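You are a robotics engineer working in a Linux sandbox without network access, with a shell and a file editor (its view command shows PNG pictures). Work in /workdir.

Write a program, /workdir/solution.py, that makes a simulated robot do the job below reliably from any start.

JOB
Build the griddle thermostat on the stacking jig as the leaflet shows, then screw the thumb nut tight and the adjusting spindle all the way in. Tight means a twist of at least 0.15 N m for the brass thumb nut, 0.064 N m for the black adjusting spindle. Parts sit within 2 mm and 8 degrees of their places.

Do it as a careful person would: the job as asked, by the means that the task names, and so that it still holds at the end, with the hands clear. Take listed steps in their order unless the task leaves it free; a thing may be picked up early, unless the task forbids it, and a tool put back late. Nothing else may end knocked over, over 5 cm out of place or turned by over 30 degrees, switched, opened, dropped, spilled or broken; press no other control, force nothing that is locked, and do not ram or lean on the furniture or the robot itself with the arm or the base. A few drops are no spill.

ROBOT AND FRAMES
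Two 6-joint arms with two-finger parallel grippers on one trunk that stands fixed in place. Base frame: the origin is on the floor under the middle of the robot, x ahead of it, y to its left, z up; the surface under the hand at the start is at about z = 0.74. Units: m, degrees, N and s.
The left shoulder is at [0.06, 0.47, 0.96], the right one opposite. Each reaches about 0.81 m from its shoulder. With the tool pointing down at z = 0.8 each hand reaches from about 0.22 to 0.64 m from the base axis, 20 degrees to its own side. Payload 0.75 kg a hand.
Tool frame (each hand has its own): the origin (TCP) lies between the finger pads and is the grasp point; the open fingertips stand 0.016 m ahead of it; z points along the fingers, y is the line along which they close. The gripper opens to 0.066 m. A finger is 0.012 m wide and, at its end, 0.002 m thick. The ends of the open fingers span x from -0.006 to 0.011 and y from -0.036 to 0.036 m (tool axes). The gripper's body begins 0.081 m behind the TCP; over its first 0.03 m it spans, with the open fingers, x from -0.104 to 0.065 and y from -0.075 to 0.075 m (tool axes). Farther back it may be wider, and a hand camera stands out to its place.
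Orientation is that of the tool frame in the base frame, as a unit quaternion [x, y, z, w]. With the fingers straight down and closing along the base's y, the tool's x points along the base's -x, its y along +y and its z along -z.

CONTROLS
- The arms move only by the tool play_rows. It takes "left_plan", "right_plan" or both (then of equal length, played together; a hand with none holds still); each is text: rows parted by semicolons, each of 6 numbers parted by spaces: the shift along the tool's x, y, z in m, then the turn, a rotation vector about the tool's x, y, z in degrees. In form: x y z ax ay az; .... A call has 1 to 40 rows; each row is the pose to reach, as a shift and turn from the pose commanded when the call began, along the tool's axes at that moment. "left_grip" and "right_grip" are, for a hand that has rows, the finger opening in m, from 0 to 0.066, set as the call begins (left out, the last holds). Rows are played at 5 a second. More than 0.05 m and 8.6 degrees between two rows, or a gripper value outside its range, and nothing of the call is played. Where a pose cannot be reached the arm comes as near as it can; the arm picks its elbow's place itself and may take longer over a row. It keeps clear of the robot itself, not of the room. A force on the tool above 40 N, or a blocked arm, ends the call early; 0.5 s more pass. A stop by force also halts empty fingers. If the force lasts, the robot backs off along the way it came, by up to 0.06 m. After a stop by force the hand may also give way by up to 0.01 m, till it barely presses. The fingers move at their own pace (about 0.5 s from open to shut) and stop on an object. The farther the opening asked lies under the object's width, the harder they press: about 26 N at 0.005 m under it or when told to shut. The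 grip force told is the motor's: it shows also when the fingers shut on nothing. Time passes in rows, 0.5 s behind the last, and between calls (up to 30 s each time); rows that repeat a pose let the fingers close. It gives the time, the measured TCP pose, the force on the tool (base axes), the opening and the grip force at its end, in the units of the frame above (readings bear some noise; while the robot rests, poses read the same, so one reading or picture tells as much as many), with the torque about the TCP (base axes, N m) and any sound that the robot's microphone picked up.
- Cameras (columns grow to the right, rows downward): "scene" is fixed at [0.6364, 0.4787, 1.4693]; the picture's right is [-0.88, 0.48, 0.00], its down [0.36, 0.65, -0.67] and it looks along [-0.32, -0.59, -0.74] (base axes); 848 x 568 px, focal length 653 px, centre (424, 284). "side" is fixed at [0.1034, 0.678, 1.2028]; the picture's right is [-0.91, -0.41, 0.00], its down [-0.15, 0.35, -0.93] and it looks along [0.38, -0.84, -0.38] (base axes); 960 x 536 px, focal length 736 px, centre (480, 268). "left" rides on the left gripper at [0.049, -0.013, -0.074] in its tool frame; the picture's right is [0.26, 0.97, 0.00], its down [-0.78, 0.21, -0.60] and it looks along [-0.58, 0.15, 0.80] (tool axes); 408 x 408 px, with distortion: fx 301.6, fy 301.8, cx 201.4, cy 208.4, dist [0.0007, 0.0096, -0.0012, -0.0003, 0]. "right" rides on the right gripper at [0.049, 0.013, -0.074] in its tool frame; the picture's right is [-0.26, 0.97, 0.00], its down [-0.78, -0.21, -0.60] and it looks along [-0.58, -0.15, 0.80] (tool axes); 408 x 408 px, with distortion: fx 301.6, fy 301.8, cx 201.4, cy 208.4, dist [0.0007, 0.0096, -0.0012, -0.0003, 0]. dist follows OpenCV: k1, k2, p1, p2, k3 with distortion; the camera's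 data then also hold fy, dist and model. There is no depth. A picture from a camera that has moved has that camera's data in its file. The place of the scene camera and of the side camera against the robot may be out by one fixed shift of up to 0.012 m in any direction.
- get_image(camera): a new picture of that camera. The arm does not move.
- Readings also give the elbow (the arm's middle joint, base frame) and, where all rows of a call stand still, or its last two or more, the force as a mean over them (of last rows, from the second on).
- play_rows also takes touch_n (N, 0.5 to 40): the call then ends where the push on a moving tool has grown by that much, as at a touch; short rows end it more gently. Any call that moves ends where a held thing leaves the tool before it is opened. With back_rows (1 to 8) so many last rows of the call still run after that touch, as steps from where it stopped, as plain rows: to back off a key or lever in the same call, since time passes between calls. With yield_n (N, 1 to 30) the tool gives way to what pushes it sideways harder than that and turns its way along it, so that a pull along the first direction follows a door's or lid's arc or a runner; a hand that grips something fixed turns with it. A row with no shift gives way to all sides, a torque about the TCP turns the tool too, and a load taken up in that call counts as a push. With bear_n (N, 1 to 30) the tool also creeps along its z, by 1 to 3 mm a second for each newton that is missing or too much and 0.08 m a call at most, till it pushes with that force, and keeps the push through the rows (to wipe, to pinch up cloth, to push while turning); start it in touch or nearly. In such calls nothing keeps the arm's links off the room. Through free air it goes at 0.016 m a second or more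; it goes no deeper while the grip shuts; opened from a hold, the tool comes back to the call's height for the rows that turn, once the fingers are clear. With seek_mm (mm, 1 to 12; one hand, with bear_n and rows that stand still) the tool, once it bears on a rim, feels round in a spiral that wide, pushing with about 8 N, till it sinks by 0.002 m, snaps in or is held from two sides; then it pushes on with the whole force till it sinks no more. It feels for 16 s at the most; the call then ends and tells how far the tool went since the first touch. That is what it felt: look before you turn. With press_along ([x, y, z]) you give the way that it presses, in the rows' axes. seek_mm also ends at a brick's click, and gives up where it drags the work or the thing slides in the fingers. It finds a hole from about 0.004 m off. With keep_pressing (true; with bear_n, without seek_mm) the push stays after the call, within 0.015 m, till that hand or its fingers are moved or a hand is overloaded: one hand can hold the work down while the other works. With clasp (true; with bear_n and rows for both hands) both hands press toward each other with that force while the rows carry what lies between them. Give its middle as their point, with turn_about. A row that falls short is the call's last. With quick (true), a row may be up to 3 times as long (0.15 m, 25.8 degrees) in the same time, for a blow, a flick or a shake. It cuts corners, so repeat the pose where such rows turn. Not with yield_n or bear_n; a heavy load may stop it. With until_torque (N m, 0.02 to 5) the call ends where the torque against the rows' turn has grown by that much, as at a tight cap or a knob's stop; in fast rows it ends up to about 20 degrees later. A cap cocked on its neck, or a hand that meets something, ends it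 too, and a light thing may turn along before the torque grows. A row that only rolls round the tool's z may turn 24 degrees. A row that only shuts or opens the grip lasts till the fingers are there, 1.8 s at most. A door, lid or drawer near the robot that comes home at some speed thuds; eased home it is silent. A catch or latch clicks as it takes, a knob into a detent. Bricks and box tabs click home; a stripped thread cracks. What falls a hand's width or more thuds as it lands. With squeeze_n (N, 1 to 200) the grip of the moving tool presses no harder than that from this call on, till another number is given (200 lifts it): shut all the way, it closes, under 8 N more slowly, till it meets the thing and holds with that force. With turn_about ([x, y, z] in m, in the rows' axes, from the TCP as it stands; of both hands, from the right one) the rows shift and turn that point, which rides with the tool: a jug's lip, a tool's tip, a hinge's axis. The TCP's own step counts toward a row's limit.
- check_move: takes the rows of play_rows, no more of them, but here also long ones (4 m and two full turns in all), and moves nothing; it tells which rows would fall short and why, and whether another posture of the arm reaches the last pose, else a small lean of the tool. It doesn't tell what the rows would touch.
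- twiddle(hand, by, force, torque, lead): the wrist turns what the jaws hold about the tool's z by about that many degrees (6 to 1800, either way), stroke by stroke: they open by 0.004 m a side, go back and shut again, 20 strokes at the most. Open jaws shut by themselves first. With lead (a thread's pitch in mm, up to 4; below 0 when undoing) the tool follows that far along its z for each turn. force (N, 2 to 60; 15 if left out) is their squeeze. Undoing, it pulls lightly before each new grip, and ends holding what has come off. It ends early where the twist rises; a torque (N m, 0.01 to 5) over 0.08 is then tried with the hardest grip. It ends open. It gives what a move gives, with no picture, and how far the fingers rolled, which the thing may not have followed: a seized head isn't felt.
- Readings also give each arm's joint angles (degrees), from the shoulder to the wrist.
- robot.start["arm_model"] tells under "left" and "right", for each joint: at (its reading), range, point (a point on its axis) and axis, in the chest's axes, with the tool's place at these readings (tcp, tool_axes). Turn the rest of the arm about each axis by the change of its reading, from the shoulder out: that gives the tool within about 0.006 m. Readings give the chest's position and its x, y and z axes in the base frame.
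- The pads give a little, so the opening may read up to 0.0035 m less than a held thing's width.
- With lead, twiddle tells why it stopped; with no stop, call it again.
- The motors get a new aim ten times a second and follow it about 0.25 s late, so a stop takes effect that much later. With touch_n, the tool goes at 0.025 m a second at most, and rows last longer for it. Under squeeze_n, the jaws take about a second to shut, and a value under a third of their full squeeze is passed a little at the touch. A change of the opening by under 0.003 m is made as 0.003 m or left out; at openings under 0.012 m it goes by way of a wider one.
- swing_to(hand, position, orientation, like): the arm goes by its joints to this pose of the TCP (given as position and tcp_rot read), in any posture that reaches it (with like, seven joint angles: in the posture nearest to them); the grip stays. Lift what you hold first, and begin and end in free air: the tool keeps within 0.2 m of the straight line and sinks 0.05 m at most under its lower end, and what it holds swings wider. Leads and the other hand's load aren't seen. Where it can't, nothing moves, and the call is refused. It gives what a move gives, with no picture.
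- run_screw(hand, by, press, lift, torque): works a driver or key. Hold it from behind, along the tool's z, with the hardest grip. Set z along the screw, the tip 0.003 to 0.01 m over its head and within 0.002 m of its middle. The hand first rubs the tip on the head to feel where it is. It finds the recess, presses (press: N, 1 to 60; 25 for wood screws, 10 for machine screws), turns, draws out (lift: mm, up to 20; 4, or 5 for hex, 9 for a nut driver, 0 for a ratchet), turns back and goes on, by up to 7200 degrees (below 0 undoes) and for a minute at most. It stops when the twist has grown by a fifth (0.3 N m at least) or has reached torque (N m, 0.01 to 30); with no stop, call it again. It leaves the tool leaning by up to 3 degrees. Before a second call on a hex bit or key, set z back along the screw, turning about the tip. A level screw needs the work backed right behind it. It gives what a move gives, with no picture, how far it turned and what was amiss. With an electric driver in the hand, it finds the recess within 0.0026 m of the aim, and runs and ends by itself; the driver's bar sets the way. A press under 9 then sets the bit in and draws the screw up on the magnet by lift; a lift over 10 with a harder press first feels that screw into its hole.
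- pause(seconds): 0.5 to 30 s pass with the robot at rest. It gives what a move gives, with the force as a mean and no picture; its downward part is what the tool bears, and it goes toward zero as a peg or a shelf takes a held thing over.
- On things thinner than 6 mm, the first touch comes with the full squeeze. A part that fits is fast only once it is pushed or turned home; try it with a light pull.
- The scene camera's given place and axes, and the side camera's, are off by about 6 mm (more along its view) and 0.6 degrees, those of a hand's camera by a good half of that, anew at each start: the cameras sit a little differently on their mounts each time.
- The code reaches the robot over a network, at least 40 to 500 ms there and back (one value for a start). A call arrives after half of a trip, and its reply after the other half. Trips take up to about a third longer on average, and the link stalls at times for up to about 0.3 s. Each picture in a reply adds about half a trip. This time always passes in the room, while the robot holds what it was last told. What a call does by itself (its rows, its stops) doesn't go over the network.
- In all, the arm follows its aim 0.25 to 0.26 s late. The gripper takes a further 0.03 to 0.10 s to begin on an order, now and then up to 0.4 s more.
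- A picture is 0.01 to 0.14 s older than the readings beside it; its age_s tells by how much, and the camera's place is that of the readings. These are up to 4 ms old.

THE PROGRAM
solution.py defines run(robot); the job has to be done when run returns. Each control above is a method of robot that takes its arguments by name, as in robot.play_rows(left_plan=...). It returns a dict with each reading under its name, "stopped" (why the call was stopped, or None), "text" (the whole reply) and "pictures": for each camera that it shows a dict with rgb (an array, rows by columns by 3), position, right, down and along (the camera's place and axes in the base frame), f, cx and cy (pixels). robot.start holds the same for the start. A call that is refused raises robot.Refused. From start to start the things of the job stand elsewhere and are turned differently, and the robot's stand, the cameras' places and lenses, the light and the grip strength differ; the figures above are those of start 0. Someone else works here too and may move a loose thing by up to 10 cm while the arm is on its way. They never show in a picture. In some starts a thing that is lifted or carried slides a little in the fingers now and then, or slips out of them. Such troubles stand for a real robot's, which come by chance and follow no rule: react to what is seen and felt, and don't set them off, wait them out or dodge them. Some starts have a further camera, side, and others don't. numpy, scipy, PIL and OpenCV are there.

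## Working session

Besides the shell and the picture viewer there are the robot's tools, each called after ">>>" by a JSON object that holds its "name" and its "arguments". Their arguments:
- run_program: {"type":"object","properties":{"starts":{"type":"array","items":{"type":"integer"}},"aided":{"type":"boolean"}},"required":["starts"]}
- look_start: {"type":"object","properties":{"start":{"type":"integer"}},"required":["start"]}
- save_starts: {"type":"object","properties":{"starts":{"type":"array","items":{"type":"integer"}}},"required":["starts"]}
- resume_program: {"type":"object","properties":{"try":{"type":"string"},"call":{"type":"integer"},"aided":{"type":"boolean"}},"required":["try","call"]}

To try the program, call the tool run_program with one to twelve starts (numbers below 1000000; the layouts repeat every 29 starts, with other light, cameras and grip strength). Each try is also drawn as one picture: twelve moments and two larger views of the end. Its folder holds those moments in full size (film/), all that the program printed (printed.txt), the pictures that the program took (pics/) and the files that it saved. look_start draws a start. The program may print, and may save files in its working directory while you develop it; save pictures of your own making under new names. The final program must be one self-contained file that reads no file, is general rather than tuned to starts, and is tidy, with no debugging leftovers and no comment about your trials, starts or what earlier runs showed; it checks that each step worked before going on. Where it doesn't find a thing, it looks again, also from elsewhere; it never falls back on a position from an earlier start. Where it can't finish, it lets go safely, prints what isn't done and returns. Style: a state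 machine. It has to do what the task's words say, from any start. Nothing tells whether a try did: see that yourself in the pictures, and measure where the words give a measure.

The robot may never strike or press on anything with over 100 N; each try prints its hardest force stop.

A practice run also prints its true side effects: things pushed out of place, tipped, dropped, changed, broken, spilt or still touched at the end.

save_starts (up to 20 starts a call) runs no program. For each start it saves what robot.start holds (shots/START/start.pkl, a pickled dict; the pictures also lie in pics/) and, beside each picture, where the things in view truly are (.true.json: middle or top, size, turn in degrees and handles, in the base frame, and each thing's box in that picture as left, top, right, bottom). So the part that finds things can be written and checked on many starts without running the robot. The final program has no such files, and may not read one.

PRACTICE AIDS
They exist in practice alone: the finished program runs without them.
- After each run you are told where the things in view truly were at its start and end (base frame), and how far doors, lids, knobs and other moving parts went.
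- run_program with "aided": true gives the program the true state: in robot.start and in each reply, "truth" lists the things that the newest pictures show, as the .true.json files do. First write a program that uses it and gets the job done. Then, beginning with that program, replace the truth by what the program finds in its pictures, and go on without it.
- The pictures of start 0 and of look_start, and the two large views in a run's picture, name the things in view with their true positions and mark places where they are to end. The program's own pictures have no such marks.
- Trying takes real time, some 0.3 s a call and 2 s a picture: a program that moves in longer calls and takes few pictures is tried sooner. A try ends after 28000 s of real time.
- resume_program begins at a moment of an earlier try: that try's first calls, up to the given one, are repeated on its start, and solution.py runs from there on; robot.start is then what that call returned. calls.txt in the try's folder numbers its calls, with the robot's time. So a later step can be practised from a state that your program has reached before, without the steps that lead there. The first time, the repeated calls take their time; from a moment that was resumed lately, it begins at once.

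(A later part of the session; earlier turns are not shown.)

```bash
cd /workdir && cat src/g_plan.py
```

```text
# ---------------------------------------------------------------- choosing grips

TIP = np.array([3.4, 0.4, 16]) * MM
DOWN = np.diag([-1.0, 1.0, -1.0])
JAW = Block((-22.6, 19.5), (6, 26.5), (-40, 16), BLACK, top=((-1.5, 8.3), (0, 1.5)))
JAW_ROOT = Block((-24, 27), (6, 42), (-81, -40), BLACK)
BODY = Block((-104, 65), (-75, 75), (-111, -81), BLACK)
WRIST = Block((-60, 65), (-55, 55), (-230, -111), BLACK)
HOUSING = np.concatenate([P for block in (BODY, WRIST) for P, _, _ in block.edges(0.04)] + [BODY.rim, WRIST.rim])
PICK_PLAY, RELEASE_PLAY = 9 * MM, 6 * MM
# The heights over its seat at which a part that is well on its way may be let go, in mm.
LET_GO = {'bimetal': (0, 4, 8, 12, 16), 'brass': (0, 4, 7), 'copper': (0, 2), 'ring': (0, 3), 'tube': (0, 6)}


class Grip:
    """A way to hold a part: the tool's pose in the part's frame, and the width between the jaws."""

    def __init__(self, T, width, worth=0.0):
        self.T, self.width, self.worth = T, width, worth


def grip_at(point, turn, lean, width, worth=0.0, beyond=0.0):
    """The grip whose fingertips lie at a point of the part, or beyond it. The hand leans about the jaws' line."""
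    R = rot_z(turn * DEG) @ rot_y(lean * DEG) @ DOWN
    return Grip(pose((np.array(point) + R[:, 2] * beyond) * MM - R @ TIP, R), width * MM, worth)


LEANS = [s * a for a in (0, 8, 14, 20, 25, 30, 35, 40, 45, 50, 55) for s in (1, -1)][1:]
SIDEWAYS = [s * a for a in range(65, 126, 10) for s in (1, -1)]
OVERHEAD = range(135, 226, 15)


def corner_drop(lean):
    """How far the lowest corner of a leaning fingertip lies under its middle, in mm."""
    return 4.9 * abs(np.sin(lean * DEG))


def edge_grips(places, thick, under):
    """Grips on a strip's edges, with the fingers reaching more or less far past it, from above and from below."""
    depths = ((3, 0), (2.1, 1), (1.4, 3))
    return ([grip_at((x, 0, corner_drop(lean) - depth), turn, lean, 16, worth - loss)
             for x, worth in places for depth, loss in depths for turn in (0, 180) for lean in LEANS]
            + [grip_at((x, 0, thick + depth - corner_drop(lean)), turn, lean, 16, -loss)
               for x in under for depth, loss in depths for turn in (0, 180) for lean in OVERHEAD])


def knob_grips(x, foot, top, width, worth, turns=range(0, 360, 15)):
    """Grips on something that stands up from a strip."""
    return [grip_at((x, 0, foot + 0.9 + corner_drop(lean)), turn, lean, width, worth - max(corner_drop(lean) - 2, 0))
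            for turn in turns for lean in LEANS if foot + corner_drop(lean) < top - 3.7]


def tab_grips(x):
    return knob_grips(x, 1.1, 11, 1.1, -3, (90, 270)) + knob_grips(x, 1.1, 11, 10, -6, (0, 180))


def round_grips(height, centre, width, leans=()):
    """Grips on a round part: from above with the fingertips at this height, and from other sides past its centre."""
    return ([grip_at((0, 0, max(height, corner_drop(lean) + 0.5)), 0, lean, width) for lean in LEANS]
            + [grip_at((0, 0, centre), 0, lean, width, -1, min(3.5, width * 0.2)) for lean in leans])


NEAR_HOLE = ((11, -0.5), (14, 0), (17, -0.5))
GRIPS = {
    'bracket': [grip_at((0, 0, 20), turn, lean, 6) for turn in range(0, 360, 15) for lean in LEANS]
    + [grip_at((0, 0, 20), turn, lean, 6, -2, 2.5) for turn in (90, 270) for lean in SIDEWAYS],
    'bimetal': edge_grips(NEAR_HOLE, 1.2, (30, 35)) + knob_grips(44, 1.2, 9, 7, -4),
    'brass': edge_grips(NEAR_HOLE, 1.1, (30, 36)) + tab_grips(-34.45),
    'copper': edge_grips(NEAR_HOLE + ((21, -1.5),), 1.1, (30, 36)) + tab_grips(-25.45),
    'bridge': edge_grips(((13, 0), (17, 0), (22, -0.5), (27, -1.5)), 2.4, (30, 37, 44, 51, 58))
    + knob_grips(44, 2.4, 11.6, 14.6, -3),
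    'tube': round_grips(14, 15, 11.8, SIDEWAYS),
    'ring': round_grips(3.2, 4, 22),
    'nut': round_grips(6, 8, 23.6, OVERHEAD),
    'spindle': round_grips(28, 30, 25, SIDEWAYS + list(OVERHEAD)),
}


def hand_room(tool, opening, cloud):
    """The least gaps of the fingers and of the rest of the hand to a cloud, and of the fingers to the table."""
    Q = apply(inv(tool), cloud)
    half = np.c_[Q[:, 0], np.abs(Q[:, 1] - TIP[1]) - opening / 2, Q[:, 2]]
    fingers = JAW.depth(half[norm(half) < 0.07]).min(initial=1)
    rest = min(BODY.depth(Q).min(initial=1), WRIST.depth(Q).min(initial=1), JAW_ROOT.depth(half).min(initial=1))
    tips = JAW.rim + [0, opening / 2, 0]
    return fingers, rest, apply(tool, np.r_[tips, tips * [1, -1, 1]])[:, 2].min() - TABLE_Z


def housing_room(tools):
    """How far the hand's housing keeps from the table and from the robot's platform."""
    P = spread_over(tools, HOUSING)
    return np.minimum(P[..., 2] - TABLE_Z, np.maximum(P[..., 0] - PLATFORM_X, P[..., 2] - PLATFORM_Z)).min(-1)


def cloud_of(things, near, radius=0.25):
    P = np.concatenate([apply(t.T, np.r_[t.shape.skin, t.shape.P[::2]]) for t in things])
    rim = np.linspace([PLATFORM_X, -0.6, PLATFORM_Z], [PLATFORM_X, 0.6, PLATFORM_Z], 150)
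    P = np.r_[P, rim, rim - 0.03 * UP, rim - 0.06 * UP]
    return P[norm(P[:, :2] - near[:2]) < radius]


def like_poses(kind, T):
    """The poses in which a part looks the same as at T. Those of a lying one have its y axis nearly level."""
    if kind not in ROUND:
        return np.array([T])
    if abs(T[2, 2]) > 0.95:
        spins = np.arange(0, 360, 10) * DEG
    else:
        spins = np.arctan2(T[2, 1], T[2, 0]) + np.add.outer((0, 180), (0, 12, -12, 24, -24, 36, -36)).ravel() * DEG
    found = [T @ pose(R=rot_z(a)) for a in spins]
    if kind in TWO_ENDED:
        found += [S @ pose(2 * SHAPES[kind].centre, DOWN) for S in found]
    return np.array(found)


def reach_score(arm, tools):
    """How well the arm gets to these poses from above, and how well its camera sees then: about 0 at best."""
    above = tools.copy()
    above[..., 2, 3] += 0.07
    ease = np.minimum(arm.ease(tools), arm.ease(above))
    lean = np.arccos(np.clip(-tools[..., 2, 2], -1, 1)) / DEG
    score = (np.minimum(ease - 14, 0) * 0.6 - lean / 24 - np.maximum(lean - 55, 0) / 2
             + 0.5 * (tools[..., 2, 0] > 0.05) - 8 * tools[..., 2, 1] ** 2)
    score[(ease < 4) | (lean > 68)] = -np.inf
    room = housing_room(tools[score > -np.inf]) / MM
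    score[score > -np.inf] += np.where(room > 6, np.minimum(room - 20, 0) * 0.4, -np.inf)
    return score


def room_score(tool, opening, cloud):
    fingers, rest, table = np.min([hand_room(shifted(tool, h * MM * UP), opening, cloud) for h in (2, 14)], 0) / MM
    if fingers < 0.8 or rest < 6 or table < 1.8:
        return -np.inf
    return min(fingers - 4, 0) * 1.5 + min(rest - 20, 0) * 0.4


class Stance:
    """How well each arm can use each grip on a part at one place."""

    def __init__(self, arms, kind, T, others, grips=None, seat=False):
        self.arms, self.grips, self.play = arms, grips or GRIPS[kind], RELEASE_PLAY if seat else PICK_PLAY
        poses, lifts = like_poses(kind, T), LET_GO.get(kind, (0,)) if seat else (0,)
        self.poses = np.array([shifted(S, lift * MM * UP) for lift in lifts for S in poses])
        self.tools = self.poses @ np.array([g.T for g in self.grips])[:, None]
        self.scores = np.array([reach_score(arm, self.tools) for arm in arms]) - 0.4 * np.repeat(lifts, len(poses))
        self.others, self.cloud, self.checked = others, None, set()

    def check(self, arm, grip):
        """Takes the hand's room into the best score of this arm and grip. False if it was in already."""
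        at = grip, self.scores[arm, grip].argmax()
        if at in self.checked:
            return False
        if self.cloud is None:
            self.cloud = cloud_of(self.others, self.poses[0, :3, 3])
        self.checked.add(at)
        self.scores[(slice(None),) + at] += room_score(self.tools[at], self.grips[grip].width + self.play, self.cloud)
        return True


class Carry:
    """The best arm and grip for taking a part through some stances, with its pose at the first and the last."""

    def __init__(self, *stances, floor=-np.inf):
        worth = np.array([g.worth for g in stances[0].grips])
        while True:
            total = sum(s.scores.max(2) for s in stances) + worth
            at = np.unravel_index(total.argmax(), total.shape)
            self.score = total[at]
            if self.score <= floor or not any(s.check(*at) for s in stances[::-1]):
                break
        self.arm, self.grip = stances[0].arms[at[0]], stances[0].grips[at[1]]
        self.start, self.to = (s.poses[s.scores[at].argmax()] for s in (stances[0], stances[-1]))
        self.route = 'goal'


def resting_places(part, rests, others, goal):
    """Poses on free table where the part could be laid down, each with its detour, the least first."""
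    cloud = cloud_of(others, goal, 1)[::3, :2]
    spots = np.array(list(itertools.product(np.arange(0.27, 0.6, 0.04), np.arange(-0.4, 0.41, 0.04))))
    detours = 10 * norm(spots - goal[:2]) + 5 * norm(spots - part.T[:2, 3])
    for detour, (x, y) in zip(np.sort(detours), spots[detours.argsort()]):
        near = cloud[norm(cloud - (x, y)) < 0.09]
        for rest in rests:
            for yaw in range(0, 1 if part.kind in ROUND and abs(rest[2, 2]) > 0.95 else 360, 30):
                T = pose(R=rot_z(yaw * DEG)) @ rest
                T[:2, 3] += (x, y) - apply(T, part.shape.centre)[:2]
                if not len(near) or norm(apply(T, part.shape.P[::12])[:, None, :2] - near).min() > 0.024:
                    yield detour, T


def by_the_table(arms, part, begin, end, best, good=-12.0):
    """A better way than the best so far, on which the part is laid down and taken anew, if there is one."""
    rests = RESTS[part.kind][:1] + [rest_like(part.kind, part.T)]
    places = resting_places(part, rests[:1 if rests[0] is rests[1] else 2], end.others, end.poses[0, :3, 3])
    floor = best.score
    ceiling = Carry(begin).score + Carry(end).score - 8 if floor < good else floor
    for count, (detour, T) in enumerate(places):
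        if floor >= min(good - count / 25, ceiling) or count > 500:
            break
        cost = 4 + detour
        there = Stance(begin.arms, part.kind, T, end.others, begin.grips)
        first = Carry(begin, there, floor=floor + cost)
        if first.score > floor + cost:
            rest = floor + cost - first.score
            second = Carry(Stance(arms, part.kind, T, end.others), end, floor=rest)
            if second.score > rest:
                floor, best, first.route = first.score + second.score - cost, first, 'table'
    return best


def plan_carry(arms, part, goal, things, direct=True, shunned=()):
    """How to take the part toward its goal: straight there, by the table, or by the other hand. None if no way."""
    others = [t for t in things if t is not part]
    begin, end = Stance(arms, part.kind, part.T, others), Stance(arms, part.kind, goal, others, seat=True)
    begin.scores -= 4 * np.array([shunned.count(g) for g in begin.grips])[:, None]
    if part.kind not in TWO_ENDED and part.T[2, 2] < -0.6:
        best = Carry(begin)
        best.route = 'hand'
    else:
        best = Carry(begin, end)
        if not direct:
            best.score = -np.inf
        best = by_the_table(arms, part, begin, end, best)
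    return best if best.score > -np.inf else None


class Holding(Stance):
    """A part as it lies in a hand."""

    def __init__(self, part, width):
        self.arms, self.grips, self.poses = [part.holder], [Grip(inv(part.own), width)], np.array([part.T])
        self.scores = np.zeros((1, 1, 1))

    def check(self, arm, grip):
        return False


def plan_placing(arms, part, width, goal, things, direct=True):
    """Where to take a part that is in a hand: to its goal or, failing that, to the table. None if nowhere."""
    others, begin = [t for t in things if t is not part], Holding(part, width)
    best = Carry(begin, Stance(begin.arms, part.kind, goal, others, begin.grips, seat=True))
    if not direct:
        best.score = -np.inf
    best = by_the_table(arms, part, begin, Stance(arms, part.kind, goal, others, seat=True), best, -16.0)
    return best if best.score > -np.inf else None


def plan_handover(taker, part, width, goal, things):
    """The other hand's grip on a held part, and the part's pose in the air for the change of hands."""
    giver, held = part.holder, inv(part.own)
    fingers = [apply(held @ pose([0, side * width / 2, 0]), np.r_[s.skin, s.P]) for side in FINGERS for s in FINGERS[side]]
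    cloud = np.concatenate(fingers + [apply(held, HOUSING)])
    end = Stance([taker], part.kind, goal, [t for t in things if t is not part], seat=True)
    worth = np.array([g.worth - 20 * (g.T[2, 2] > -0.5) for g in end.grips]) + np.maximum(end.scores[0].max(1), -10)
    spins = [pose(R=rot_z(a * DEG)) for a in range(0, 360 if part.kind in ROUND else 1, 45)]
    airs = np.tile(np.eye(4), (3000, 1, 1))
    airs[:, :3, :3] = Rotation.random(len(airs), random_state=0).as_matrix()
    airs[:, :3, 3] = np.random.default_rng(0).uniform((0.32, -0.08, 0.93), (0.44, 0.08, 1.02), (len(airs), 3))

    def comfort(arm, T):
        tools = airs @ np.array([T, T @ pose([0, 0, -0.07])])[:, None]
        toward = -arm.side * tools[0, :, 1, 2]
        return np.minimum(np.minimum(arm.ease(tools), (housing_room(tools) - 0.015) / MM).min(0), 25) + 10 * toward

    giving, found = comfort(giver, held), []
    for k in np.argsort(-worth):
        for T in (S @ end.grips[k].T for S in spins):
            gaps = [hand_room(T @ pose([0, 0, -h]), end.grips[k].width + PICK_PLAY, cloud)[:2] for h in (0, 0.02)]
            if np.min(gaps) > 5 * MM:
                both_arms = np.minimum(giving, comfort(taker, T))
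                found.append((worth[k] + 0.5 * both_arms.max(), Grip(T, end.grips[k].width), airs[both_arms.argmax()]))
        if len(found) > 15:
            break
    return max(found, key=lambda f: f[0])[1:] if found else (None, None)


class Strokes:
    """The arm, grip and arc with which an upright round part is best turned about its axis."""

    def __init__(self, arms, kind, axis, height, things):
        self.axis, self.score = axis, -np.inf
        width, cloud = GRIPS[kind][0].width / MM, cloud_of(things, axis[:3, 3])
        angles = np.arange(0, 720, 3) * DEG
        spins = np.array([axis @ pose(R=rot_z(a)) for a in angles])
        found = []
        for arm, lean in itertools.product(arms, LEANS):
            grip = grip_at((0, 0, height), 0, lean, width)
            ease = np.where(housing_room(spins @ grip.T) > 0.012, arm.ease(spins @ grip.T), -90)
            smooth = np.r_[np.abs(np.diff(arm.joints_for(spins @ grip.T), axis=0)).max(1) < 14 * DEG, False]
            for margin in (12, 9, 7, 5):
                good = np.r_[False, (ease > margin) & smooth, False]
                for a, b in zip(*(np.flatnonzero(np.diff(good.astype(int)) == d) for d in (1, -1))):
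                    spare = max(b - a - 48, 0) // 2
                    arc = angles[a + spare:b - spare]
                    if len(arc) > 5 and arc[0] < 2 * np.pi:
                        worth = 10 * np.log(len(arc) - 2) + 0.9 * margin - abs(lean) / 20 + (lean < 0)
                        found.append((worth, arm, grip, arc))
        for worth, arm, grip, arc in sorted(found, key=lambda f: -f[0])[:40]:
            room = min(room_score(axis @ pose(R=rot_z(a)) @ grip.T, grip.width + PICK_PLAY, cloud)
                       for a in np.linspace(arc[0], arc[-1], 5)) if worth > self.score else 0
            if worth + room > self.score:
                self.score, self.arm, self.grip, self.arc = worth + room, arm, grip, arc[::-1]

    def tools(self, origin, angles):
        """The tool's poses along the arc, for the part's origin at this point."""
        return np.array([pose(origin, self.axis[:3, :3] @ rot_z(a)) @ self.grip.T for a in angles])


def camera_aimed(arm, target, distance, slant, around, roll):
    """The tool's pose from which its camera shows the target in the clear part of the picture."""
    R = rot_z(around) @ rot_y(slant) @ DOWN @ rot_z(roll) @ rot_x(-12 * DEG)
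    eye = target + rot_z(around) @ rot_y(slant) @ UP * distance
    return pose(eye, R) @ inv(arm.mount)
```

```bash
cd /workdir && cat src/h_search.py; cat dev/live.py dev/lib.py dev/lk.py; cat solution.py
```

```text
# ---------------------------------------------------------------- finding things in pictures

# For each stuff, set against the table's own: log red/green, log blue/green, log brightness; then their spreads.
TONES = np.array([[[0.36, 0.0, 0.25], [0.1, 0.035, 0.5]], [[0.56, -0.7, 0], [0.14, 0.24, 0.5]],
                  [[0.88, -0.44, 0], [0.15, 0.13, 0.45]], [[0.42, -0.035, 0.65], [0.06, 0.035, 0.35]],
                  [[0.7, -0.18, -0.2], [0.12, 0.07, 0.45]], [[0.37, 0.01, -0.8], [0.1, 0.045, 0.4]],
                  [[0.455, -0.1, 0.4], [0.06, 0.035, 0.6]], [[0.36, 0.06, 0.05], [0.08, 0.04, 0.45]],
                  [[0, -0.005, -0.2], [0.08, 0.05, 0.8]]], np.float32)
CELL = 0.004
CELLS = np.stack(np.meshgrid(np.arange(0.19, 0.76, CELL), np.arange(-0.6, 0.6, CELL), TABLE_Z), -1)[:, :, 0]


class Sight:
    """A view, and how far each pixel speaks for each stuff rather than for what is known to be there."""

    def __init__(self, view, bodies):
        self.view = view
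        rgb = cv2.GaussianBlur(view.rgb.astype(np.float32), (0, 0), 0.7)
        log = np.log(rgb + 6)
        tone = np.dstack([log[..., 0] - log[..., 1], log[..., 2] - log[..., 1], np.log(rgb.mean(2) + 6)])
        teal = (tone[..., 0] < -0.25) & (np.abs(tone[..., 1]) < 0.2) & (tone[..., 2] > 3.8)
        tone -= np.median(tone[teal], 0) if teal.mean() > 0.02 else np.float32([-0.43, -0.01, 4.7])
        like = np.array([np.exp(-0.5 * np.square((tone - mean) / spread) @ np.ones(3, np.float32))
                         for mean, spread in TONES])
        behind = np.full((view.h, view.w), TABLE, np.uint8)
        for shape, T, thing in bodies:
            if thing and thing.kind in FIXTURES:
                self.paint(behind, shape, T, shape.solids[0].stuff, 0)
        there = np.take_along_axis(like, behind[None].astype(int), 0)
        odds = 100 * (like[:TABLE] - there - 0.015) / (like[:TABLE] + there + 0.06)
        odds[STEEL] = np.where(behind == CREAM, np.maximum(odds[STEEL], odds[STEEL] / 2), odds[STEEL])
        self.odds = np.pad(odds.astype(np.int8), ((0, 0), (1, 1), (1, 1)))
        self.clear = np.pad(np.ones_like(behind), 1)
        for shape, T, thing in bodies:
            if not (thing and thing.kind in FIXTURES):
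                self.block(shape, T)

    def narrow(self):
        """Discounts patches of one stuff that are wider than any part."""
        width = int(0.045 * self.view.f / (self.view.T[2, 3] - TABLE_Z)) | 1
        for odds in self.odds:
            odds[:] = np.maximum(odds - 1.5 * np.maximum(cv2.blur(odds.astype(np.float32), (width, width)), 0), -100)
        self.odds *= self.clear.view(np.int8)

    def paint(self, image, shape, T, value, rim, pad=0):
        for solid in shape.solids:
            P = apply(T, solid.rim if shape.step < 0.01 else shape.P)
            P = P[(P - self.view.T[:3, 3]) @ self.view.T[:3, 2] > 0.01]
            if len(P):
                outline = cv2.convexHull(((self.view.project(P) + pad) * 8).astype(np.int32))
                cv2.fillConvexPoly(image, outline, int(value), shift=3)
                if rim:
                    cv2.polylines(image, [outline], True, int(value), rim, shift=3)

    def block(self, shape, T):
        """Marks the pixels that a known thing takes."""
        self.paint(self.clear, shape, T, 0, 2 if shape.step < 0.01 else 12, 1)
        self.odds *= self.clear.view(np.int8)

    def pixels(self, P):
        u, v = np.moveaxis(self.view.project(P) + 1.5, -1, 0)
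        return np.clip(v, 0, self.view.h + 1).astype(int), np.clip(u, 0, self.view.w + 1).astype(int)


def footprint(things):
    """Marks the table's cells that lie under these things."""
    marks = np.zeros(CELLS.shape[:2], np.uint8)
    for thing in things:
        for solid in thing.shape.solids:
            cells = (apply(thing.T, solid.rim) - CELLS[0, 0])[:, :2] / CELL
            cv2.fillConvexPoly(marks, cv2.convexHull((cells * 8).astype(np.int32)), 1, shift=3)
    return marks


def smoothed(marks, width):
    return cv2.blur(marks.astype(np.float32), (int(width / CELL) | 1,) * 2)


def unexplained(sights, things):
    """How much each cell asks for a closer look: most where something small and unknown lies, less if unseen."""
    raised = footprint([t for t in things if t.kind in FIXTURES])
    P = CELLS + UP * (0.003 + 0.012 * raised[..., None])
    bare, seen = np.zeros((2,) + raised.shape, bool)
    for sight in sights:
        at = sight.pixels(P)
        bare |= sight.odds.max(0)[at] < -35
        seen |= sight.clear[at] > 0
    taken = smoothed(footprint([t for t in things if t.kind not in FIXTURES]), 0.012) > 0
    odd, unseen = seen & ~bare & ~taken, ~seen & ~taken
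    small = smoothed(odd, 0.012) * np.maximum(1 - 4 * smoothed(odd, 0.12), 0) * (1 - 0.5 * raised)
    return np.maximum(small, 0.3 * smoothed(unseen, 0.03))


class Ground:
    """The height of the table and of the fixtures on it."""

    def __init__(self, fixtures):
        self.z = np.full((1200, 600), TABLE_Z, np.float32)
        tops = [apply(t.T, solid.rim) for t in fixtures for solid in t.shape.solids]
        for P in sorted(tops, key=lambda P: P[:, 2].max()):
            outline = cv2.convexHull(((P - CELLS[0, 0])[:, :2] / MM * 8).astype(np.int32))
            cv2.fillConvexPoly(self.z, outline, float(P[:, 2].max()), shift=3)
        self.z = cv2.erode(self.z, np.ones((4, 4), np.uint8))

    def gaps(self, shape, poses):
        """How far the shape floats over the ground at each pose."""
        P = spread_over(poses, shape.P[::3])
        at = np.clip((P - CELLS[0, 0])[..., :2] / MM + 1, 0, (599, 1199)).astype(int)
        return (P[..., 2] - self.z[at[..., 1], at[..., 0]]).min(1)


class Find:
    """A pose at which a thing may be, and how well the pictures' colours and edges bear it out."""

    def __init__(self, search, T, edges, sigma):
        self.kind, self.T, self.sigma = search.kind, T, sigma
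        total, self.weight = np.ravel(search.weigh(T[None]))
        self.colour = total / (self.weight + 10)
        adrift = max(abs(search.ground.gaps(search.shape, T[None])[0]) - 1.5 * MM, 0)
        hidden = max(0.7 - max(search.shares(T)), 0) * (not search.large)
        self.edges = edges - min(40 * adrift, 0.2) - hidden
        overturned = self.kind not in TWO_ENDED and T[2, 2] < (-0.5 if self.kind in ROUND else 0.5)
        unusual = int(sigma is search.ASKEW) + int(overturned)
        self.worth = self.edges + 0.5 * min(self.colour, 0.3) + 0.25 * self.colour - 0.03 * unusual


class Search:
    """Looks for one kind of thing in some sights: by colour all over the table, then by its edges."""

    AT_REST, ASKEW = spread_of((3, 3, 0.15), (0.2, 0.2, 7)), spread_of((3, 3, 2), (16, 16, 7))

    def __init__(self, kind, sights, things, random):
        self.kind, self.shape, self.sights, self.things, self.random = kind, SHAPES[kind], sights, things, random
        self.fixtures = [t for t in things if t.kind in FIXTURES]
        self.large, self.ground = kind not in GRIPS, Ground(self.fixtures)
        pick = random.permutation(len(self.shape.skin))[:240]
        self.P, self.N, self.stuff = self.shape.skin[pick], self.shape.skin_normal[pick], self.shape.skin_stuff[pick]
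        self.sign = np.ones(len(pick))
        if kind in FIXTURES:
            around = self.shape.solids[0].corner[..., 1, :].reshape(-1, 3)[[0, 1, 3, 2, 0]]
            around = around + 0.012 * np.sign(around - around[:4].mean(0))
            around = np.concatenate([np.linspace(a, b, 20) for a, b in zip(around, around[1:])])
            self.P[::3], self.N[::3], self.sign[::3] = random.permutation(around), UP, -1

    def weigh(self, poses, count=240):
        """For each pose: the sum of what the pixels say for it, and the weight of those pixels."""
        P, middle = spread_over(poses, self.P[:count]), spread_over(poses, [self.shape.centre])[:, 0]
        total, weight = np.zeros(len(poses)), np.zeros(len(poses))
        for sight in self.sights:
            view = sight.view
            eye = view.T[:3, 3] - middle
            near = np.flatnonzero(view.shows(view.project(middle), -view.f * self.shape.reach / norm(eye).min()))
            if len(near):
                facing = np.maximum((unit(eye[near])[:, None] @ poses[near, :3, :3])[:, 0] @ self.N[:count].T, 0)
                at = sight.pixels(P[near])
                total[near] += (facing * sight.odds[(self.stuff[:count],) + at]) @ self.sign[:count] / 100
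                weight[near] += (facing * sight.clear[at]).sum(1)
        return total, weight

    def rate(self, poses, count=240):
        total, weight = np.concatenate([self.weigh(poses[k:k + 4000], count) for k in range(0, len(poses), 4000)], 1)
        return total / np.sqrt((weight + 0.1 * count) * 0.25 * count)

    def shares(self, T):
        """How much of the thing each sight could show."""
        return [sight.clear[sight.pixels(apply(T, self.P))].mean() for sight in self.sights]

    def seeds(self, stuff, height):
        """Points at which the sights agree that this stuff shows, taken from many places."""
        allowed = smoothed(footprint([t for t in self.things if t.kind == 'leaflet']), 0.02) == 0
        if self.large:
            allowed[1::2], allowed[:, 1::2] = False, False
        raised = smoothed(footprint(self.fixtures), 0.02) > 0
        points = np.concatenate([CELLS[allowed & (raised | (lift == 0))] + UP * (height - TABLE_Z + lift)
                                 for lift in (0, 0.008, 0.016)])
        votes = sum(s.odds[(stuff,) + s.pixels(points)].astype(int) for s in self.sights)
        points = points[np.argsort(-votes)[:np.count_nonzero(votes > 20)]]
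        tile = (points[:, :2] // (0.064 if self.large else 0.024)) @ (1, 100)
        rank = np.zeros(len(points))
        for k in np.unique(tile):
            rank[tile == k] = np.arange(np.count_nonzero(tile == k))
        return points[np.argsort(rank + 0.02 * np.arange(len(points)))[:1500 if self.large else 300]]

    def rough(self, rest, stuff):
        """The best poses on a grid, all resting alike, that stand clear of each other."""
        skin = self.shape.skin[self.shape.skin_stuff == stuff]
        anchor = skin[norm(skin - (skin.mean(0) + rest[2, :3] * self.shape.reach * 0.2)).argmin()]
        grid = self.seeds(stuff, apply(rest, anchor)[2])
        if not len(grid):
            return []
        upright = self.kind in ROUND and abs(rest[2, 2]) > 0.95
        yaws = np.arange(0, 1 if upright else 360, 18 if self.kind in ROUND else 10) * DEG
        poses = np.array([pose(R=rot_z(a) @ rest[:3, :3]) @ pose(-anchor) for a in yaws])[None].repeat(len(grid), 0)
        poses[..., :3, 3] += grid[:, None]
        poses = poses.reshape(-1, 4, 4)
        score = self.rate(poses, 60)
        ends = spread_over(poses, self.shape.centre + np.outer((-0.5, 0.5), (self.shape.reach, 0, 0)))
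        found = []
        while len(found) < 5 and score.max() > 0.03:
            best = score.argmax()
            found.append(poses[best])
            score[norm((ends - ends[best])[..., :2]).max(1) < self.shape.reach * 0.7] = 0
        return found

    def closer(self, T, sigma, axes=None):
        """Improves a pose by colour, with ever narrower random trials: on the ground, or along the given axes."""
        spread = sigma * (1 + self.large * np.array([1.5, 1.5, 0, 0, 0, 0]))
        frame = both(np.eye(3) if axes is None else axes)
        for _ in range(6 if sigma is self.AT_REST else 8):
            own = self.random.normal(size=(100, 6)) * spread
            own[0] = 0
            d, centre = own @ frame.T, apply(T, self.shape.centre)
            poses = np.tile(T, (100, 1, 1))
            poses[:, :3, :3] = Rotation.from_rotvec(d[:, 3:]).as_matrix() @ T[:3, :3]
            poses[:, :3, 3] = centre + d[:, :3] - poses[:, :3, :3] @ self.shape.centre
            if axes is None:
                poses[:, 2, 3] -= self.ground.gaps(self.shape, poses)
            best = np.argsort(-self.rate(poses))[:14]
            T = nudged_about(T, centre, d[best].mean(0))
            spread = 0.6 * own[best].std(0) + 0.35 * spread
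        return poses[best[0]]

    def fit(self, T, sigma, axes=np.eye(3)):
        """Fits a pose to the pictures' edges, and gives the match (0 to 1)."""
        centre = apply(T, self.shape.centre)
        ranked = sorted((norm(s.view.T[:3, 3] - centre) / share, k)
                        for k, (s, share) in enumerate(zip(self.sights, self.shares(T))) if share > 0.3)
        sights = [self.sights[k] for _, k in ranked[:4]]
        others = [(t.shape, t.T) for t in self.fixtures if norm(t.T[:3, 3] - centre) < t.shape.reach + 0.06]
        prior = both(axes) @ np.diag(sigma ** -2.0) @ both(axes).T
        d, match, weight = np.zeros(6), 0.0, 0.0
        for spreads in ((7, 5.5, 4),) * self.large + ((3, 2.2, 1.6), (1.3, 1, 0.9, 0.9)):
            traces = [Trace(s.view, self.shape, nudged_about(T, centre, d), others) for s in sights]
            for sight, trace in zip(sights, traces):
                trace.weight = trace.weight * sight.clear[sight.pixels(trace.P)]
            for spread in spreads:
                H, g, match, weight = prior, -prior @ d, 0.0, 0.0
                for trace in (t for t in traces if t.weight.sum() > 5):
                    trace.place(nudged_about(T, centre, d))
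                    offset, trust = trace.measure(spread)
                    J = trace.jacobian(centre + d[:3])
                    weighted = J.T * (trust * 0.2 / spread ** 2)
                    H, g = H + weighted @ J, g + weighted @ offset
                    match, weight = match + trace.match @ trace.weight, weight + trace.weight.sum()
                d = d + np.linalg.solve(H, g)
        return nudged_about(T, centre, d), match / (weight + 10)

    def refine(self, T):
        return [Find(self, *self.fit(self.closer(T, sigma), sigma), sigma)
                for sigma in ((self.AT_REST,) if self.large else (self.AT_REST, self.ASKEW))]

    def mistakes(self):
        """The turns about its middle after which the thing looks much the same."""
        if self.kind in TWO_ENDED + ('leaflet',):
            return []
        turns = [rot_x(np.pi)] if self.kind in ROUND else [rot_z(np.pi)]
        if self.kind in STRIPS:
            turns += [rot_x(a * DEG) for a in (180, 35, -35)]
        return [turned_about(pose(), self.shape.centre, R) for R in turns]

    def finds(self, hints=()):
        """The likely places of this kind of thing, the best first."""
        found = [f for T in hints for f in self.refine(T)]
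        for stuff in np.flatnonzero(np.bincount(self.stuff) > 0.15 * len(self.stuff)):
            starts = [T for rest in RESTS[self.kind] for T in self.rough(rest, stuff)]
            rates = self.rate(np.array(starts)) if starts else np.zeros(0)
            for k in np.argsort(-rates)[:4 if self.large else 6]:
                if rates[k] > 0.3 * rates.max():
                    found += self.refine(starts[k])
        best = max(found, key=lambda f: f.worth, default=None)
        for turn in self.mistakes() if best else ():
            found += self.refine(best.T @ turn)
        return sorted(found, key=lambda f: -f.worth)


class LeafletSearch(Search):
    """Looks for the leaflet, which stands behind the work and faces the robot, by its lower rim."""

    def __init__(self, kind, sights, things, random):
        super().__init__(kind, sights, [], random)
        foot, top = self.shape.solids[0].corner[1, 0]
        across, up = random.uniform(-1, 1, 240) * foot[0], random.uniform(0, 0.15, 240)
        up[0::4], up[1::4] = 0.02, 0
        across[2::4] = np.sign(across[2::4]) * (foot[0] + 0.016)
        across[3::4] = np.sign(across[3::4]) * (foot[0] - 0.016)
        self.P = foot + (top - foot) * up[:, None]
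        self.P[:, 0], self.P[1::4, 1] = across, foot[1] - 0.008
        self.sign[1::4], self.sign[2::4] = -1, -1
        self.N[:] = unit(UP - [0, 1, 0])

    def rough(self, rest, stuff):
        places = itertools.product(np.arange(0.6, 1, 0.012), np.arange(-0.3, 0.31, 0.03), np.arange(-114, -65, 4))
        poses = np.array([pose([x, y, 0], rot_z(yaw * DEG)) @ rest for x, y, yaw in places])
        return [poses[self.rate(poses, 64).argmax()]]
"""dev wrapper: logging + checkpoints around src"""
import lib
from lib import *
import io,traceback
class Rob:
    def __init__(s,r):s.r=r;s.start=r.start;s.n=0;s.Refused=r.Refused;s.truth={};s.t=0;s.pic=None
    def __getattr__(s,k):
        if k.startswith('__'):raise AttributeError(k)
        f=getattr(s.r,k)
        def g(**kw):
            o=f(**kw);s.n+=1;s.last=o;s.t=o.get('t',s.t)
            if k=='get_image':s.truth=o.get('truth') or []
            else:
                x=[l for l in o['text'].split('\n') if l.strip() and(':' not in l or l.split(':')[0].split('_')[0].split(' ')[0] not in('t','left','right','chest'))]
                if x or o['stopped']:L('   !! n%d'%s.n,o['stopped'],x)
            return o
        return g
LOG=None;R=None;NL=[0]
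def L(*a):print(*a,file=LOG,flush=True)
lib.print=L
def V(d):return '['+' '.join('%.1f'%x for x in d)+']'
def wrap_(cls,name,f):
    o=getattr(cls,name);setattr(cls,name,lambda s,*a,**k:f(o,s,*a,**k))
JOB=[None]
def observe(o,s,view,arm):
    T0=arm.camera;p=JOB[0].part;P0=p.own if p else None;m=o(s,view,arm)
    if JOB[0].cur not in('survey_fixtures','survey_parts'):
        L('    look',NL[0],arm.name[0],'cam',V(gap(arm.camera,T0)*U6),'part',V(gap(p.own,P0)*U6) if p else '',' '.join('%s%s %.2f'%('*'*(t is p),t.kind[:5],x) for t,x in m.items() if t is p or x<.35))
    pickle.dump((NL[0],JOB[0].cur,cv2.imencode('.jpg',view.rgb,[1,93])[1],view.T,view.f,view.c,[(t.kind,t.T) for t in s.things],arm.name,arm.tool,arm.opening),LOOKS);LOOKS.flush();NL[0]+=1
    return m
wrap_(Belief,'observe',observe)
def glide(o,s,T,*a,**k):
    o(s,T,*a,**k);r=s.reply;L('    glide n%d'%R.n,s.name[0],'err',V(gap(s.tool,T)*U6),'F',V(r[s.name+'_ft_force']),'op %.1f'%(s.opening*1e3),'ease %.0f'%s.ease(T))
wrap_(Arm,'glide',glide)
def dip(o,s,mouth):
    n=R.n;ok=o(s,mouth);L('    dip',ok,'trims',R.n-n-1,V((apply(s.part.T,s.steps[0].lead)-mouth)*1e3),'F',V(s.arm.reply[s.arm.name+'_ft_force']));return ok
wrap_(Job,'dip',dip)
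def find(o,s,kinds,shots,*a,**k):
    t0=time.process_time();F=o(s,kinds,shots,*a,**k)
    L('   find',len(kinds),'in',len(shots),':','; '.join('%s %s y%.0f t%.0f'%(t.kind,V(apply(t.T,t.shape.centre)*1e3),yaw_of(t.T)/DEG,tilt_of(t.T)/DEG) for t in F),'%.1fs'%(time.process_time()-t0));return F
wrap_(Bench,'find',find)
def finds(o,s,*a):
    F=o(s,*a)
    if JOB[0].cur=='locate':L('     finds',' | '.join('%s y%.0f t%.0f c%.2f e%.2f w%.2f'%(V(apply(f.T,s.shape.centre)*1e3),yaw_of(f.T)/DEG,tilt_of(f.T)/DEG,f.colour,f.edges,f.worth) for f in F[:3]))
    return F
wrap_(Search,'finds',finds)
SH={id(v):k for k,v in SHAPES.items()}
class Pk(pickle.Pickler):
    def persistent_id(s,o):
        if isinstance(o,Rob):return 'robot'
        if isinstance(o,Shape):return SH.get(id(o))
        if isinstance(o,Step):return 'step%d'%STEPS.index(o)
class Un(pickle.Unpickler):
    def persistent_load(s,k):return R if k=='robot' else STEPS[int(k[4:])] if k[:4]=='step' else SHAPES[k]
def enter(o,s,state):
    s.cur=state.__name__;p=s.part
    L('== %s n%d t%.0f cpu%.0f'%(s.cur,R.n,R.t,time.process_time()),s.steps[0].kind if s.steps else '',p.kind if p else '')
    if s.cur in('choose','thread','screw','hand_over','pick','check'):
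        for a in s.arms:a.reply={k:v for k,v in a.reply.items() if k!='pictures'}
        with open('ck%d_%s.pkl'%(R.n,s.cur),'wb') as f:Pk(f).dump((s,NL[0]))
    nxt=o(s,state);c=s.carry
    if s.cur in('plan','route') and c:
        g=c.grip.T;L('   carry',c.route,c.arm.name,'score %.1f'%c.score,'tip',V(apply(g,TIP)*1e3),'z',np.round(g[:3,2],2),'w%.0f'%(c.grip.width*1e3),'to',V(c.to[:3,3]*1e3),'y%.0f'%(yaw_of(c.to)/DEG))
    return nxt
wrap_(Job,'enter',enter)
def go(robot,ck=None,stop=None):
    global LOG,R,LOOKS
    LOG=open('log.txt','w');LOOKS=open('looks.pkl','wb');R=Rob(robot)
    if ck:
        job,NL[0]=Un(open(ck,'rb')).load();R.n=int(os.path.basename(ck)[2:].split('_')[0])
        for a in job.arms:a.read(robot.start)
        first=job.cur;job.start=getattr(job,first)
    else:job=Job(R)
    JOB[0]=job
    if stop:
        e=Job.enter
        Job.enter=lambda s,st:None if stop(s,st.__name__) else e(s,st)
    try:job.run()
    except Exception:L(traceback.format_exc());print(traceback.format_exc()[-300:])
    print('left',[s.kind for s in job.steps],'n',R.n,'cpu %.0f'%time.process_time(),'repeats',{'%d%s'%(11-k[0],k[1]):v for k,v in job.visits.items() if v>1 and k[1] not in('choose',)})
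import sys,pickle,glob,json,os,time
sys.path.insert(0,'/workdir/dev')
from plot import *
for f in sorted(glob.glob('/workdir/src/*.py')):exec(compile(open(f).read(),f,'exec'))
np.set_printoptions(suppress=True,linewidth=200,precision=2)
NAMES={'stud bracket':'bracket','grey bimetal strip':'bimetal','brown ceramic tube':'tube','white ceramic ring':'ring','brass contact spring':'brass','copper contact spring':'copper','steel top bridge':'bridge','brass thumb nut':'nut','black adjusting spindle':'spindle'}
SHIFT={2:(.05,0),24:(.05,0),23:(.1,0),3:(0,-.05),6:(0,-.05),7:(0,-.05),10:(0,-.05),15:(0,-.05),20:(0,-.1),26:(0,-.2)}
U6=np.array([1e3]*3+[57.296]*3)
def truth(start):
    th={}
    for f in glob.glob(f'/workdir/shots/{start%29}/pics/*.true.json'):
        for t in json.load(open(f))['things']:
            if t['name'] in NAMES:th[(t['name'],tuple(t['centre']))]=t
    return list(th.values())
def true_pose(t):
    n=NAMES[t['name']];sh=SHAPES[n];R=rot_z(t['yaw']*DEG);c=(sh.P.min(0)+sh.P.max(0))/2
    if n=='spindle':R=rot_z((t['yaw']-90)*DEG)@rot_y(t['tilt']*DEG)
    if n=='copper':R=R@rot_y(-t['tilt']*DEG)
    return pose(np.array(t['centre'])-R@c,R)
def seed(B,start):
    off=np.r_[SHIFT.get(start%29,(0,0)),0];Rm=rot_z(-np.pi/2);out={}
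    for n,p in(('jig',(0.492,-0.008,0.754)),('rack',(0.472,0.176,0.74)),('tray',(0.492,-0.230,0.74))):
        out[n]=[B.add(Thing(n,pose(p+off,Rm)),spread_of((2,2,.05),(.03,.03,.5)))]
    for t in truth(start):
        n=NAMES[t['name']];T=true_pose(t);flat=t['tilt']==0
        if flat:T[2,3]=t['foot_top_z'][0]
        out.setdefault(n,[]).append(B.add(Thing(n,T),spread_of((1,1,.15),(.2,.2,2)) if flat else spread_of(1.5,3)))
    return out
def draw(view,bodies,scale=2,box=None,gamma=0.8):
    im=cv2.resize((255*(view.rgb/255.)**gamma).astype(np.uint8),None,fx=scale,fy=scale,interpolation=cv2.INTER_CUBIC)
    items=[b[:2] for b in bodies]
    for k,(sh,T) in enumerate(items):
        if (T[:3,3]-view.T[:3,3])@view.T[:3,2]<0:continue
        t=Trace(view,sh,T,[o for j,o in enumerate(items) if j!=k])
        for u in t.uv:cv2.circle(im,tuple(np.round(((u+0.5)*scale-0.5)*16).astype(int)),int(8+2*scale),(255,0,0),-1,cv2.LINE_AA,4)
    if box is not None:
        x,y,r=[int(v*scale) for v in box];im=cv2.copyMakeBorder(im,r,r,r,r,0);x=np.clip(x,0,im.shape[1]-2*r);y=np.clip(y,0,im.shape[0]-2*r);im=im[y:y+2*r,x:x+2*r]
    return im
"""lk.py RUNDIR i j k ... -> v/a.png with overlays"""
from lib import *
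d=glob.glob('/workdir/runs/'+sys.argv[1]+'*')[-1] if '/' not in sys.argv[1] else sys.argv[1];want=[a for a in sys.argv[2:] if a[0]!='-'];f=open(d+'/looks.pkl','rb');ims={};raw='-r' in sys.argv;big='-b' in sys.argv
while 1:
    try:n,cur,jpg,T,ff,c,th,arm,tool,op=pickle.load(f)
    except Exception:break
    if str(n) in want:
        v=View(dict(rgb=cv2.imdecode(jpg,1),f=ff,cx=c[0],cy=c[1],right=T[:3,0],down=T[:3,1],along=T[:3,2],position=T[:3,3]))
        B=[(SHAPES[k],P) for k,P in th if k!='leaflet']+[(FINGERS[s][0],tool@pose([0,s*op/2,0])) for s in(-1,1)]
        im=draw(v,[] if raw else B,2);im=im[100:660,128:688] if not big else cv2.resize(im,(560,560),interpolation=cv2.INTER_AREA)
        im=np.ascontiguousarray(im);cv2.putText(im,'%d %s'%(n,cur),(5,18),0,.6,(255,255,0),2);ims[str(n)]=im
grid([ims[w] for w in want if w in ims],min(3,len(ims)),'/workdir/v/a.png')
import os,sys
os.environ['OPENBLAS_NUM_THREADS']='1'
sys.path.insert(0,'/workdir/dev')
import live
def run(robot):live.go(robot)
```

```bash
cd /workdir && cat src/i_bench.py
```

```text
# ---------------------------------------------------------------- keeping track of the bench

PLATFORM = (SHAPES['platform'], pose(), None)
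FINGERTIPS = np.array([[x, y, 16] for x in (-2, 9) for y in (-36, 0, 36)]) * MM
# Points of the table to look at, for the left arm, each with the camera's slant and roll.
SURVEY = ((0.54, 0.02, 22, 20), (0.34, 0.02, 10, 320), (0.3, 0.2, 0, 270), (0.38, 0.38, 0, 200),
          (0.56, 0.2, 15, 220), (0.46, 0.08, 35, 180))


class Shot:
    """A hand camera's picture with the readings that go with it."""

    def __init__(self, arm):
        self.arm, self.view, self.reply, self.jigs = arm, arm.view(), arm.reply, None


class Bench:
    """Both arms, the things on the table, and the looking that keeps their poses known."""

    def __init__(self, robot):
        self.arms = [Arm(robot, name) for name in ('left', 'right')]
        self.belief = Belief(self.arms)
        self.things = self.belief.things
        self.random = np.random.default_rng(1)
        self.parked = set()

    def other(self, arm):
        return self.arms[arm is self.arms[0]]

    def known(self, kind):
        return [t for t in self.things if t.kind == kind]

    # Getting about.

    def extent(self, arm):
        return np.concatenate([FINGERTIPS, HOUSING] + [apply(t.own, t.shape.hull) for t in self.things if t.holder is arm])

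    def ceiling(self):
        """The height over which nothing on the table is in the way, but for the leaflet."""
        return 0.012 + max([apply(t.T, t.shape.hull)[:, 2].max() for t in self.things
                            if not t.holder and t.kind != 'leaflet'] + [0.8])

    def headroom(self, arm, tools):
        P = spread_over(tools, self.extent(arm))
        room = np.minimum(P[..., 2] - self.ceiling(), np.maximum(P[..., 0] - PLATFORM_X, P[..., 2] - PLATFORM_Z) - 0.015)
        for leaflet in self.known('leaflet'):
            room = np.minimum(room, leaflet.shape.depth(apply(inv(leaflet.T), P)) - 0.02)
        return room.min(-1)

    def over(self, arm, T):
        """The pose straight above T at which the hand and its load are clear of the things on the table."""
        return shifted(T, UP * max(self.ceiling() + 0.004 - apply(T, self.extent(arm))[:, 2].min(), 0))

    def rise(self, arm):
        T = self.over(arm, arm.tool)
        height = T[2, 3] - arm.tool[2, 3]
        if height > 0.008 and arm.ease(T) > 0:
            arm.glide(T)
        elif height > 0.008:
            arm.follow(np.linspace(arm.q, arm.q + np.array([0, -2.2, 0.3, 0, 0, 0]) * height, 8)[1:])

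    def swing(self, arm, T, grip=None):
        """Takes the hand from free air to free air by the joints, in as high a bow as is needed."""
        self.rise(arm)
        self.parked.discard(arm)
        q = arm.joints_for(T)
        if not arm.ease(T) > 0:
            raise Stuck('out of reach')
        n = int(max(np.abs(q - arm.q) / (np.array([3, 3, 4, 7, 6, 7.5]) * DEG))) + 4
        share = np.linspace(0, 1, n + 1)[1:, None]
        along = 0.5 * share + 0.25 * (1 - np.cos(np.pi * share))
        paths = [arm.q + (q - arm.q) * along + np.sin(np.pi * share) * np.array([0, -lift, fold, 0, 0, 0]) * DEG
                 for lift, fold in ((0, 0), (3, 0), (7, 0), (12, 0), (14, 14), (24, 24), (24, 0))]
        enough = min(self.headroom(arm, np.array([arm.tool, T])).min(), 0) - 2 * MM
        rooms = [min(self.headroom(arm, np.array([arm.tool_at(q) for q in path])).min(), enough) for path in paths]
        arm.follow(paths[np.argmax(rooms)], grip)

    def park(self, arm):
        if arm not in self.parked:
            self.swing(arm, pose([0.27, 0.38 * arm.side, 0.99], DOWN), FULL_OPEN)
            self.parked.add(arm)

    def travel(self, arm, T, grip=None):
        self.park(self.other(arm))
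        self.swing(arm, T, grip)

    # Looking.

    def look(self, arm):
        return self.belief.observe(arm.view(), arm)

    def shoot(self, target, distance, slant, turn=0, roll=None, arms=None):
        """Takes a shot of a point, as nearly as can be from this distance, slant and turn off the arm's own side."""
        options = np.array(list(itertools.product((0, 0.03, 0.06), (0, 12, 24, 36), (1, 0.5, 0), range(0, 360, 20))))
        best = []
        for arm in arms or self.arms:
            side = np.arctan2(*(arm.shoulder - target)[1::-1])
            tools = np.array([camera_aimed(arm, target, distance + farther, (slant + more) * DEG,
                                           side + share * turn * arm.side * DEG, spin * DEG)
                              for farther, more, share, spin in options])
            ease, room = arm.ease(tools), self.headroom(arm, tools)
            way = np.abs(wrap((options[:, 3] - roll) * DEG)) * 3 if roll is not None else norm(arm.joints_for(tools) - arm.q)
            score = (np.minimum(ease, 16) - options[:, :2] @ (120, 0.2) + options[:, 2] * abs(turn) * 0.06
                     - np.nan_to_num(way) - 4 * (arm in self.parked))
            score[(ease < 4) | (room < 0)] = -np.inf
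            best.append((score.max(), arm, tools[score.argmax()]))
        score, arm, T = max(best, key=lambda b: b[0])
        if score == -np.inf:
            return []
        self.travel(arm, T, FULL_OPEN)
        return [Shot(arm)]

    def sweep(self):
        """Shots of all the table that the arms work on."""
        return [shot for arm in self.arms for x, y, slant, roll in SURVEY
                for shot in self.shoot(np.array([x, y * arm.side, TABLE_Z]), 0.27, slant, 0, roll, [arm])]

    def recalled(self, shots):
        """Goes through shots, each with its arm as it stood then."""
        now = [arm.reply for arm in self.arms]
        for shot in shots:
            shot.arm.read(shot.reply)
            shot.view.T = shot.arm.camera
            yield shot
        for arm, reply in zip(self.arms, now):
            arm.read(reply)

    def sights(self, shots):
        return [Sight(shot.view, [PLATFORM] + [b[:3] for b in self.belief.bodies() if b[3] in (None, shot.arm)])
                for shot in self.recalled(shots)]

    def calibrate(self, shots, afresh=False):
        if afresh:
            self.belief.soften()
        for shot in self.recalled(shots):
            self.belief.observe(shot.view, shot.arm)

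    # Finding things.

    def spot_jig(self, shots):
        """Looks for the jig in each shot by itself. Gives the shots that agree, each with its find, the best first."""
        for shot in shots:
            if shot.jigs is None:
                finds = Search('jig', self.sights([shot]), [], self.random).finds()
                clear = finds and finds[0].edges > 0.4 and finds[0].colour > 0.45
                shot.jigs = [f for f in finds if f.worth > finds[0].worth - 0.25] if clear else []
                shot.view.forget()

        def support(T):
            near = [(shot, [f for f in shot.jigs if norm(gap(f.T, T) / spread_of(70, 14)) < 1]) for shot in shots]
            return sorted([(shot, finds[0]) for shot, finds in near if finds], key=lambda pair: -pair[1].worth)

        return max([support(shot.jigs[0].T) for shot in shots if shot.jigs], default=[],
                   key=lambda pairs: sum(f.worth for _, f in pairs))

    def find_jig(self, shots):
        """Finds the jig and brings both arms into line with it. Adds to the shots. False if it does not show."""
        agreed = self.spot_jig(shots)
        if not agreed:
            return False
        middle = apply(agreed[0][1].T, SHAPES['jig'].centre)
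        for arm in self.arms[::-1]:
            for slant, turn, roll in ((5, 0, 90), (30, 40, 300), (30, -40, 180)):
                shots += self.shoot(middle, 0.22, slant, turn, roll, [arm])
        agreed = self.spot_jig(shots)
        seen = [inv(shot.view.T) @ find.T for shot, find in agreed]
        jig = self.belief.add(Thing('jig', agreed[0][1].T), spread_of((40, 40, 0.05), (0.03, 0.03, 8)))
        for k, shot in enumerate(self.recalled([shot for shot, _ in agreed])):
            self.belief.align(shot.view, shot.arm, jig, shot.view.T @ seen[k])
        self.calibrate([shot for shot, _ in agreed])
        self.belief.drop(jig)
        return bool(self.find(['jig'], shots, 0.3, [jig.T]))

    def find(self, kinds, shots, least=0.5, hints=()):
        """Looks for things in shots and takes up those that show, the clearest first. Gives the new things."""
        sights, wanted, found = self.sights(shots), list(kinds), []
        for sight in sights if kinds[0] in GRIPS else ():
            sight.narrow()
        searches = {kind: (LeafletSearch if kind == 'leaflet' else Search)(kind, sights, self.things, self.random)
                    for kind in kinds}
        while wanted and sights:
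            finds = [f for kind in dict.fromkeys(wanted) for f in searches[kind].finds(hints)
                     if f.edges > least and f.colour > max(0.9 - 1.2 * f.edges, 0.05)]
            before, spoilt = len(found), set()
            for find in sorted(finds, key=lambda f: -f.worth - 3 * SHAPES[f.kind].reach):
                if find.kind not in wanted or find.kind in spoilt:
                    continue
                if searches[find.kind].weigh(find.T[None])[1][0] < 0.55 * find.weight:
                    spoilt |= {find.kind} - {t.kind for t in found}
                    continue
                wanted.remove(find.kind)
                found.append(self.belief.add(Thing(find.kind, find.T), find.sigma))
                for sight in sights:
                    sight.block(found[-1].shape, find.T)
            if len(found) == before:
                break
        for shot in shots:
            shot.view.forget()
        return found

    def seek(self, kinds, shots, least, rounds):
        """Finds things, taking more shots of what is not yet accounted for while some are missing."""
        wanted, interest = list(kinds), np.exp(-norm(CELLS[..., :2] - (0.42, 0)) ** 2 / 0.4)
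        for attempt in range(rounds + 1):
            for thing in self.find(wanted, shots, least - 0.08 * attempt / rounds):
                wanted.remove(thing.kind)
            if not wanted or attempt == rounds:
                break
            need = unexplained(self.sights(shots), self.things)
            for k in range(3):
                spot = CELLS[np.unravel_index((need * interest).argmax(), need.shape)]
                more = self.shoot(spot, 0.2, 12 * k, 40 - 40 * (attempt % 3))
                self.calibrate(more)
                shots += more
                interest *= 1 - 0.65 * np.exp(-(norm(CELLS - spot) / 0.07) ** 2)

    def find_again(self, part):
        """Takes a part's pose anew from fresh shots of where it was and of the table around. None if it is gone."""
        self.belief.drop(part)
        middle = np.r_[apply(part.T, part.shape.centre)[:2], TABLE_Z + 0.01]
        for distance, views in ((0.18, ((5, 0, None), (30, 45, None))), (0.28, ((5, 0, 60), (15, -45, 200), (15, 45, 300)))):
            shots = [shot for view in views for shot in self.shoot(middle, distance, *view)]
            self.calibrate(shots)
            found = self.find([part.kind], shots, 0.5, [part.T])
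            if found:
                self.calibrate(shots)
                return found[0]
        return None

    def watch(self, part):
        """Looks at a part in the hand, where it may have slid. Gives the match."""
        arm, view = part.holder, part.holder.view()
        self.belief.loosen(part, spread_of((0.4, 0.15, 0.4), (0.5, 1, 0.5)))
        match = self.belief.observe(view, arm).get(part, 0)
        if match < 0.5:
            hand = [b[:3] for b in self.belief.bodies() if b[2] is None and b[3] is arm]
            search = Search(part.kind, [Sight(view, hand)], [], self.random)
            sigma, axes = spread_of((4, 0.5, 4), (3, 12, 3)), arm.tool[:3, :3]
            T, edges = max((search.fit(search.closer(part.T, sigma * k, axes), sigma, axes) for k in (0.5, 1, 1.5)),
                           key=lambda fit: fit[1])
            if edges > match + 0.1:
                self.belief.put(part, inv(arm.tool) @ T, spread_of((1, 0.4, 1), 2), holder=arm)
                match = self.belief.observe(view, arm).get(part, 0)
        return match
```

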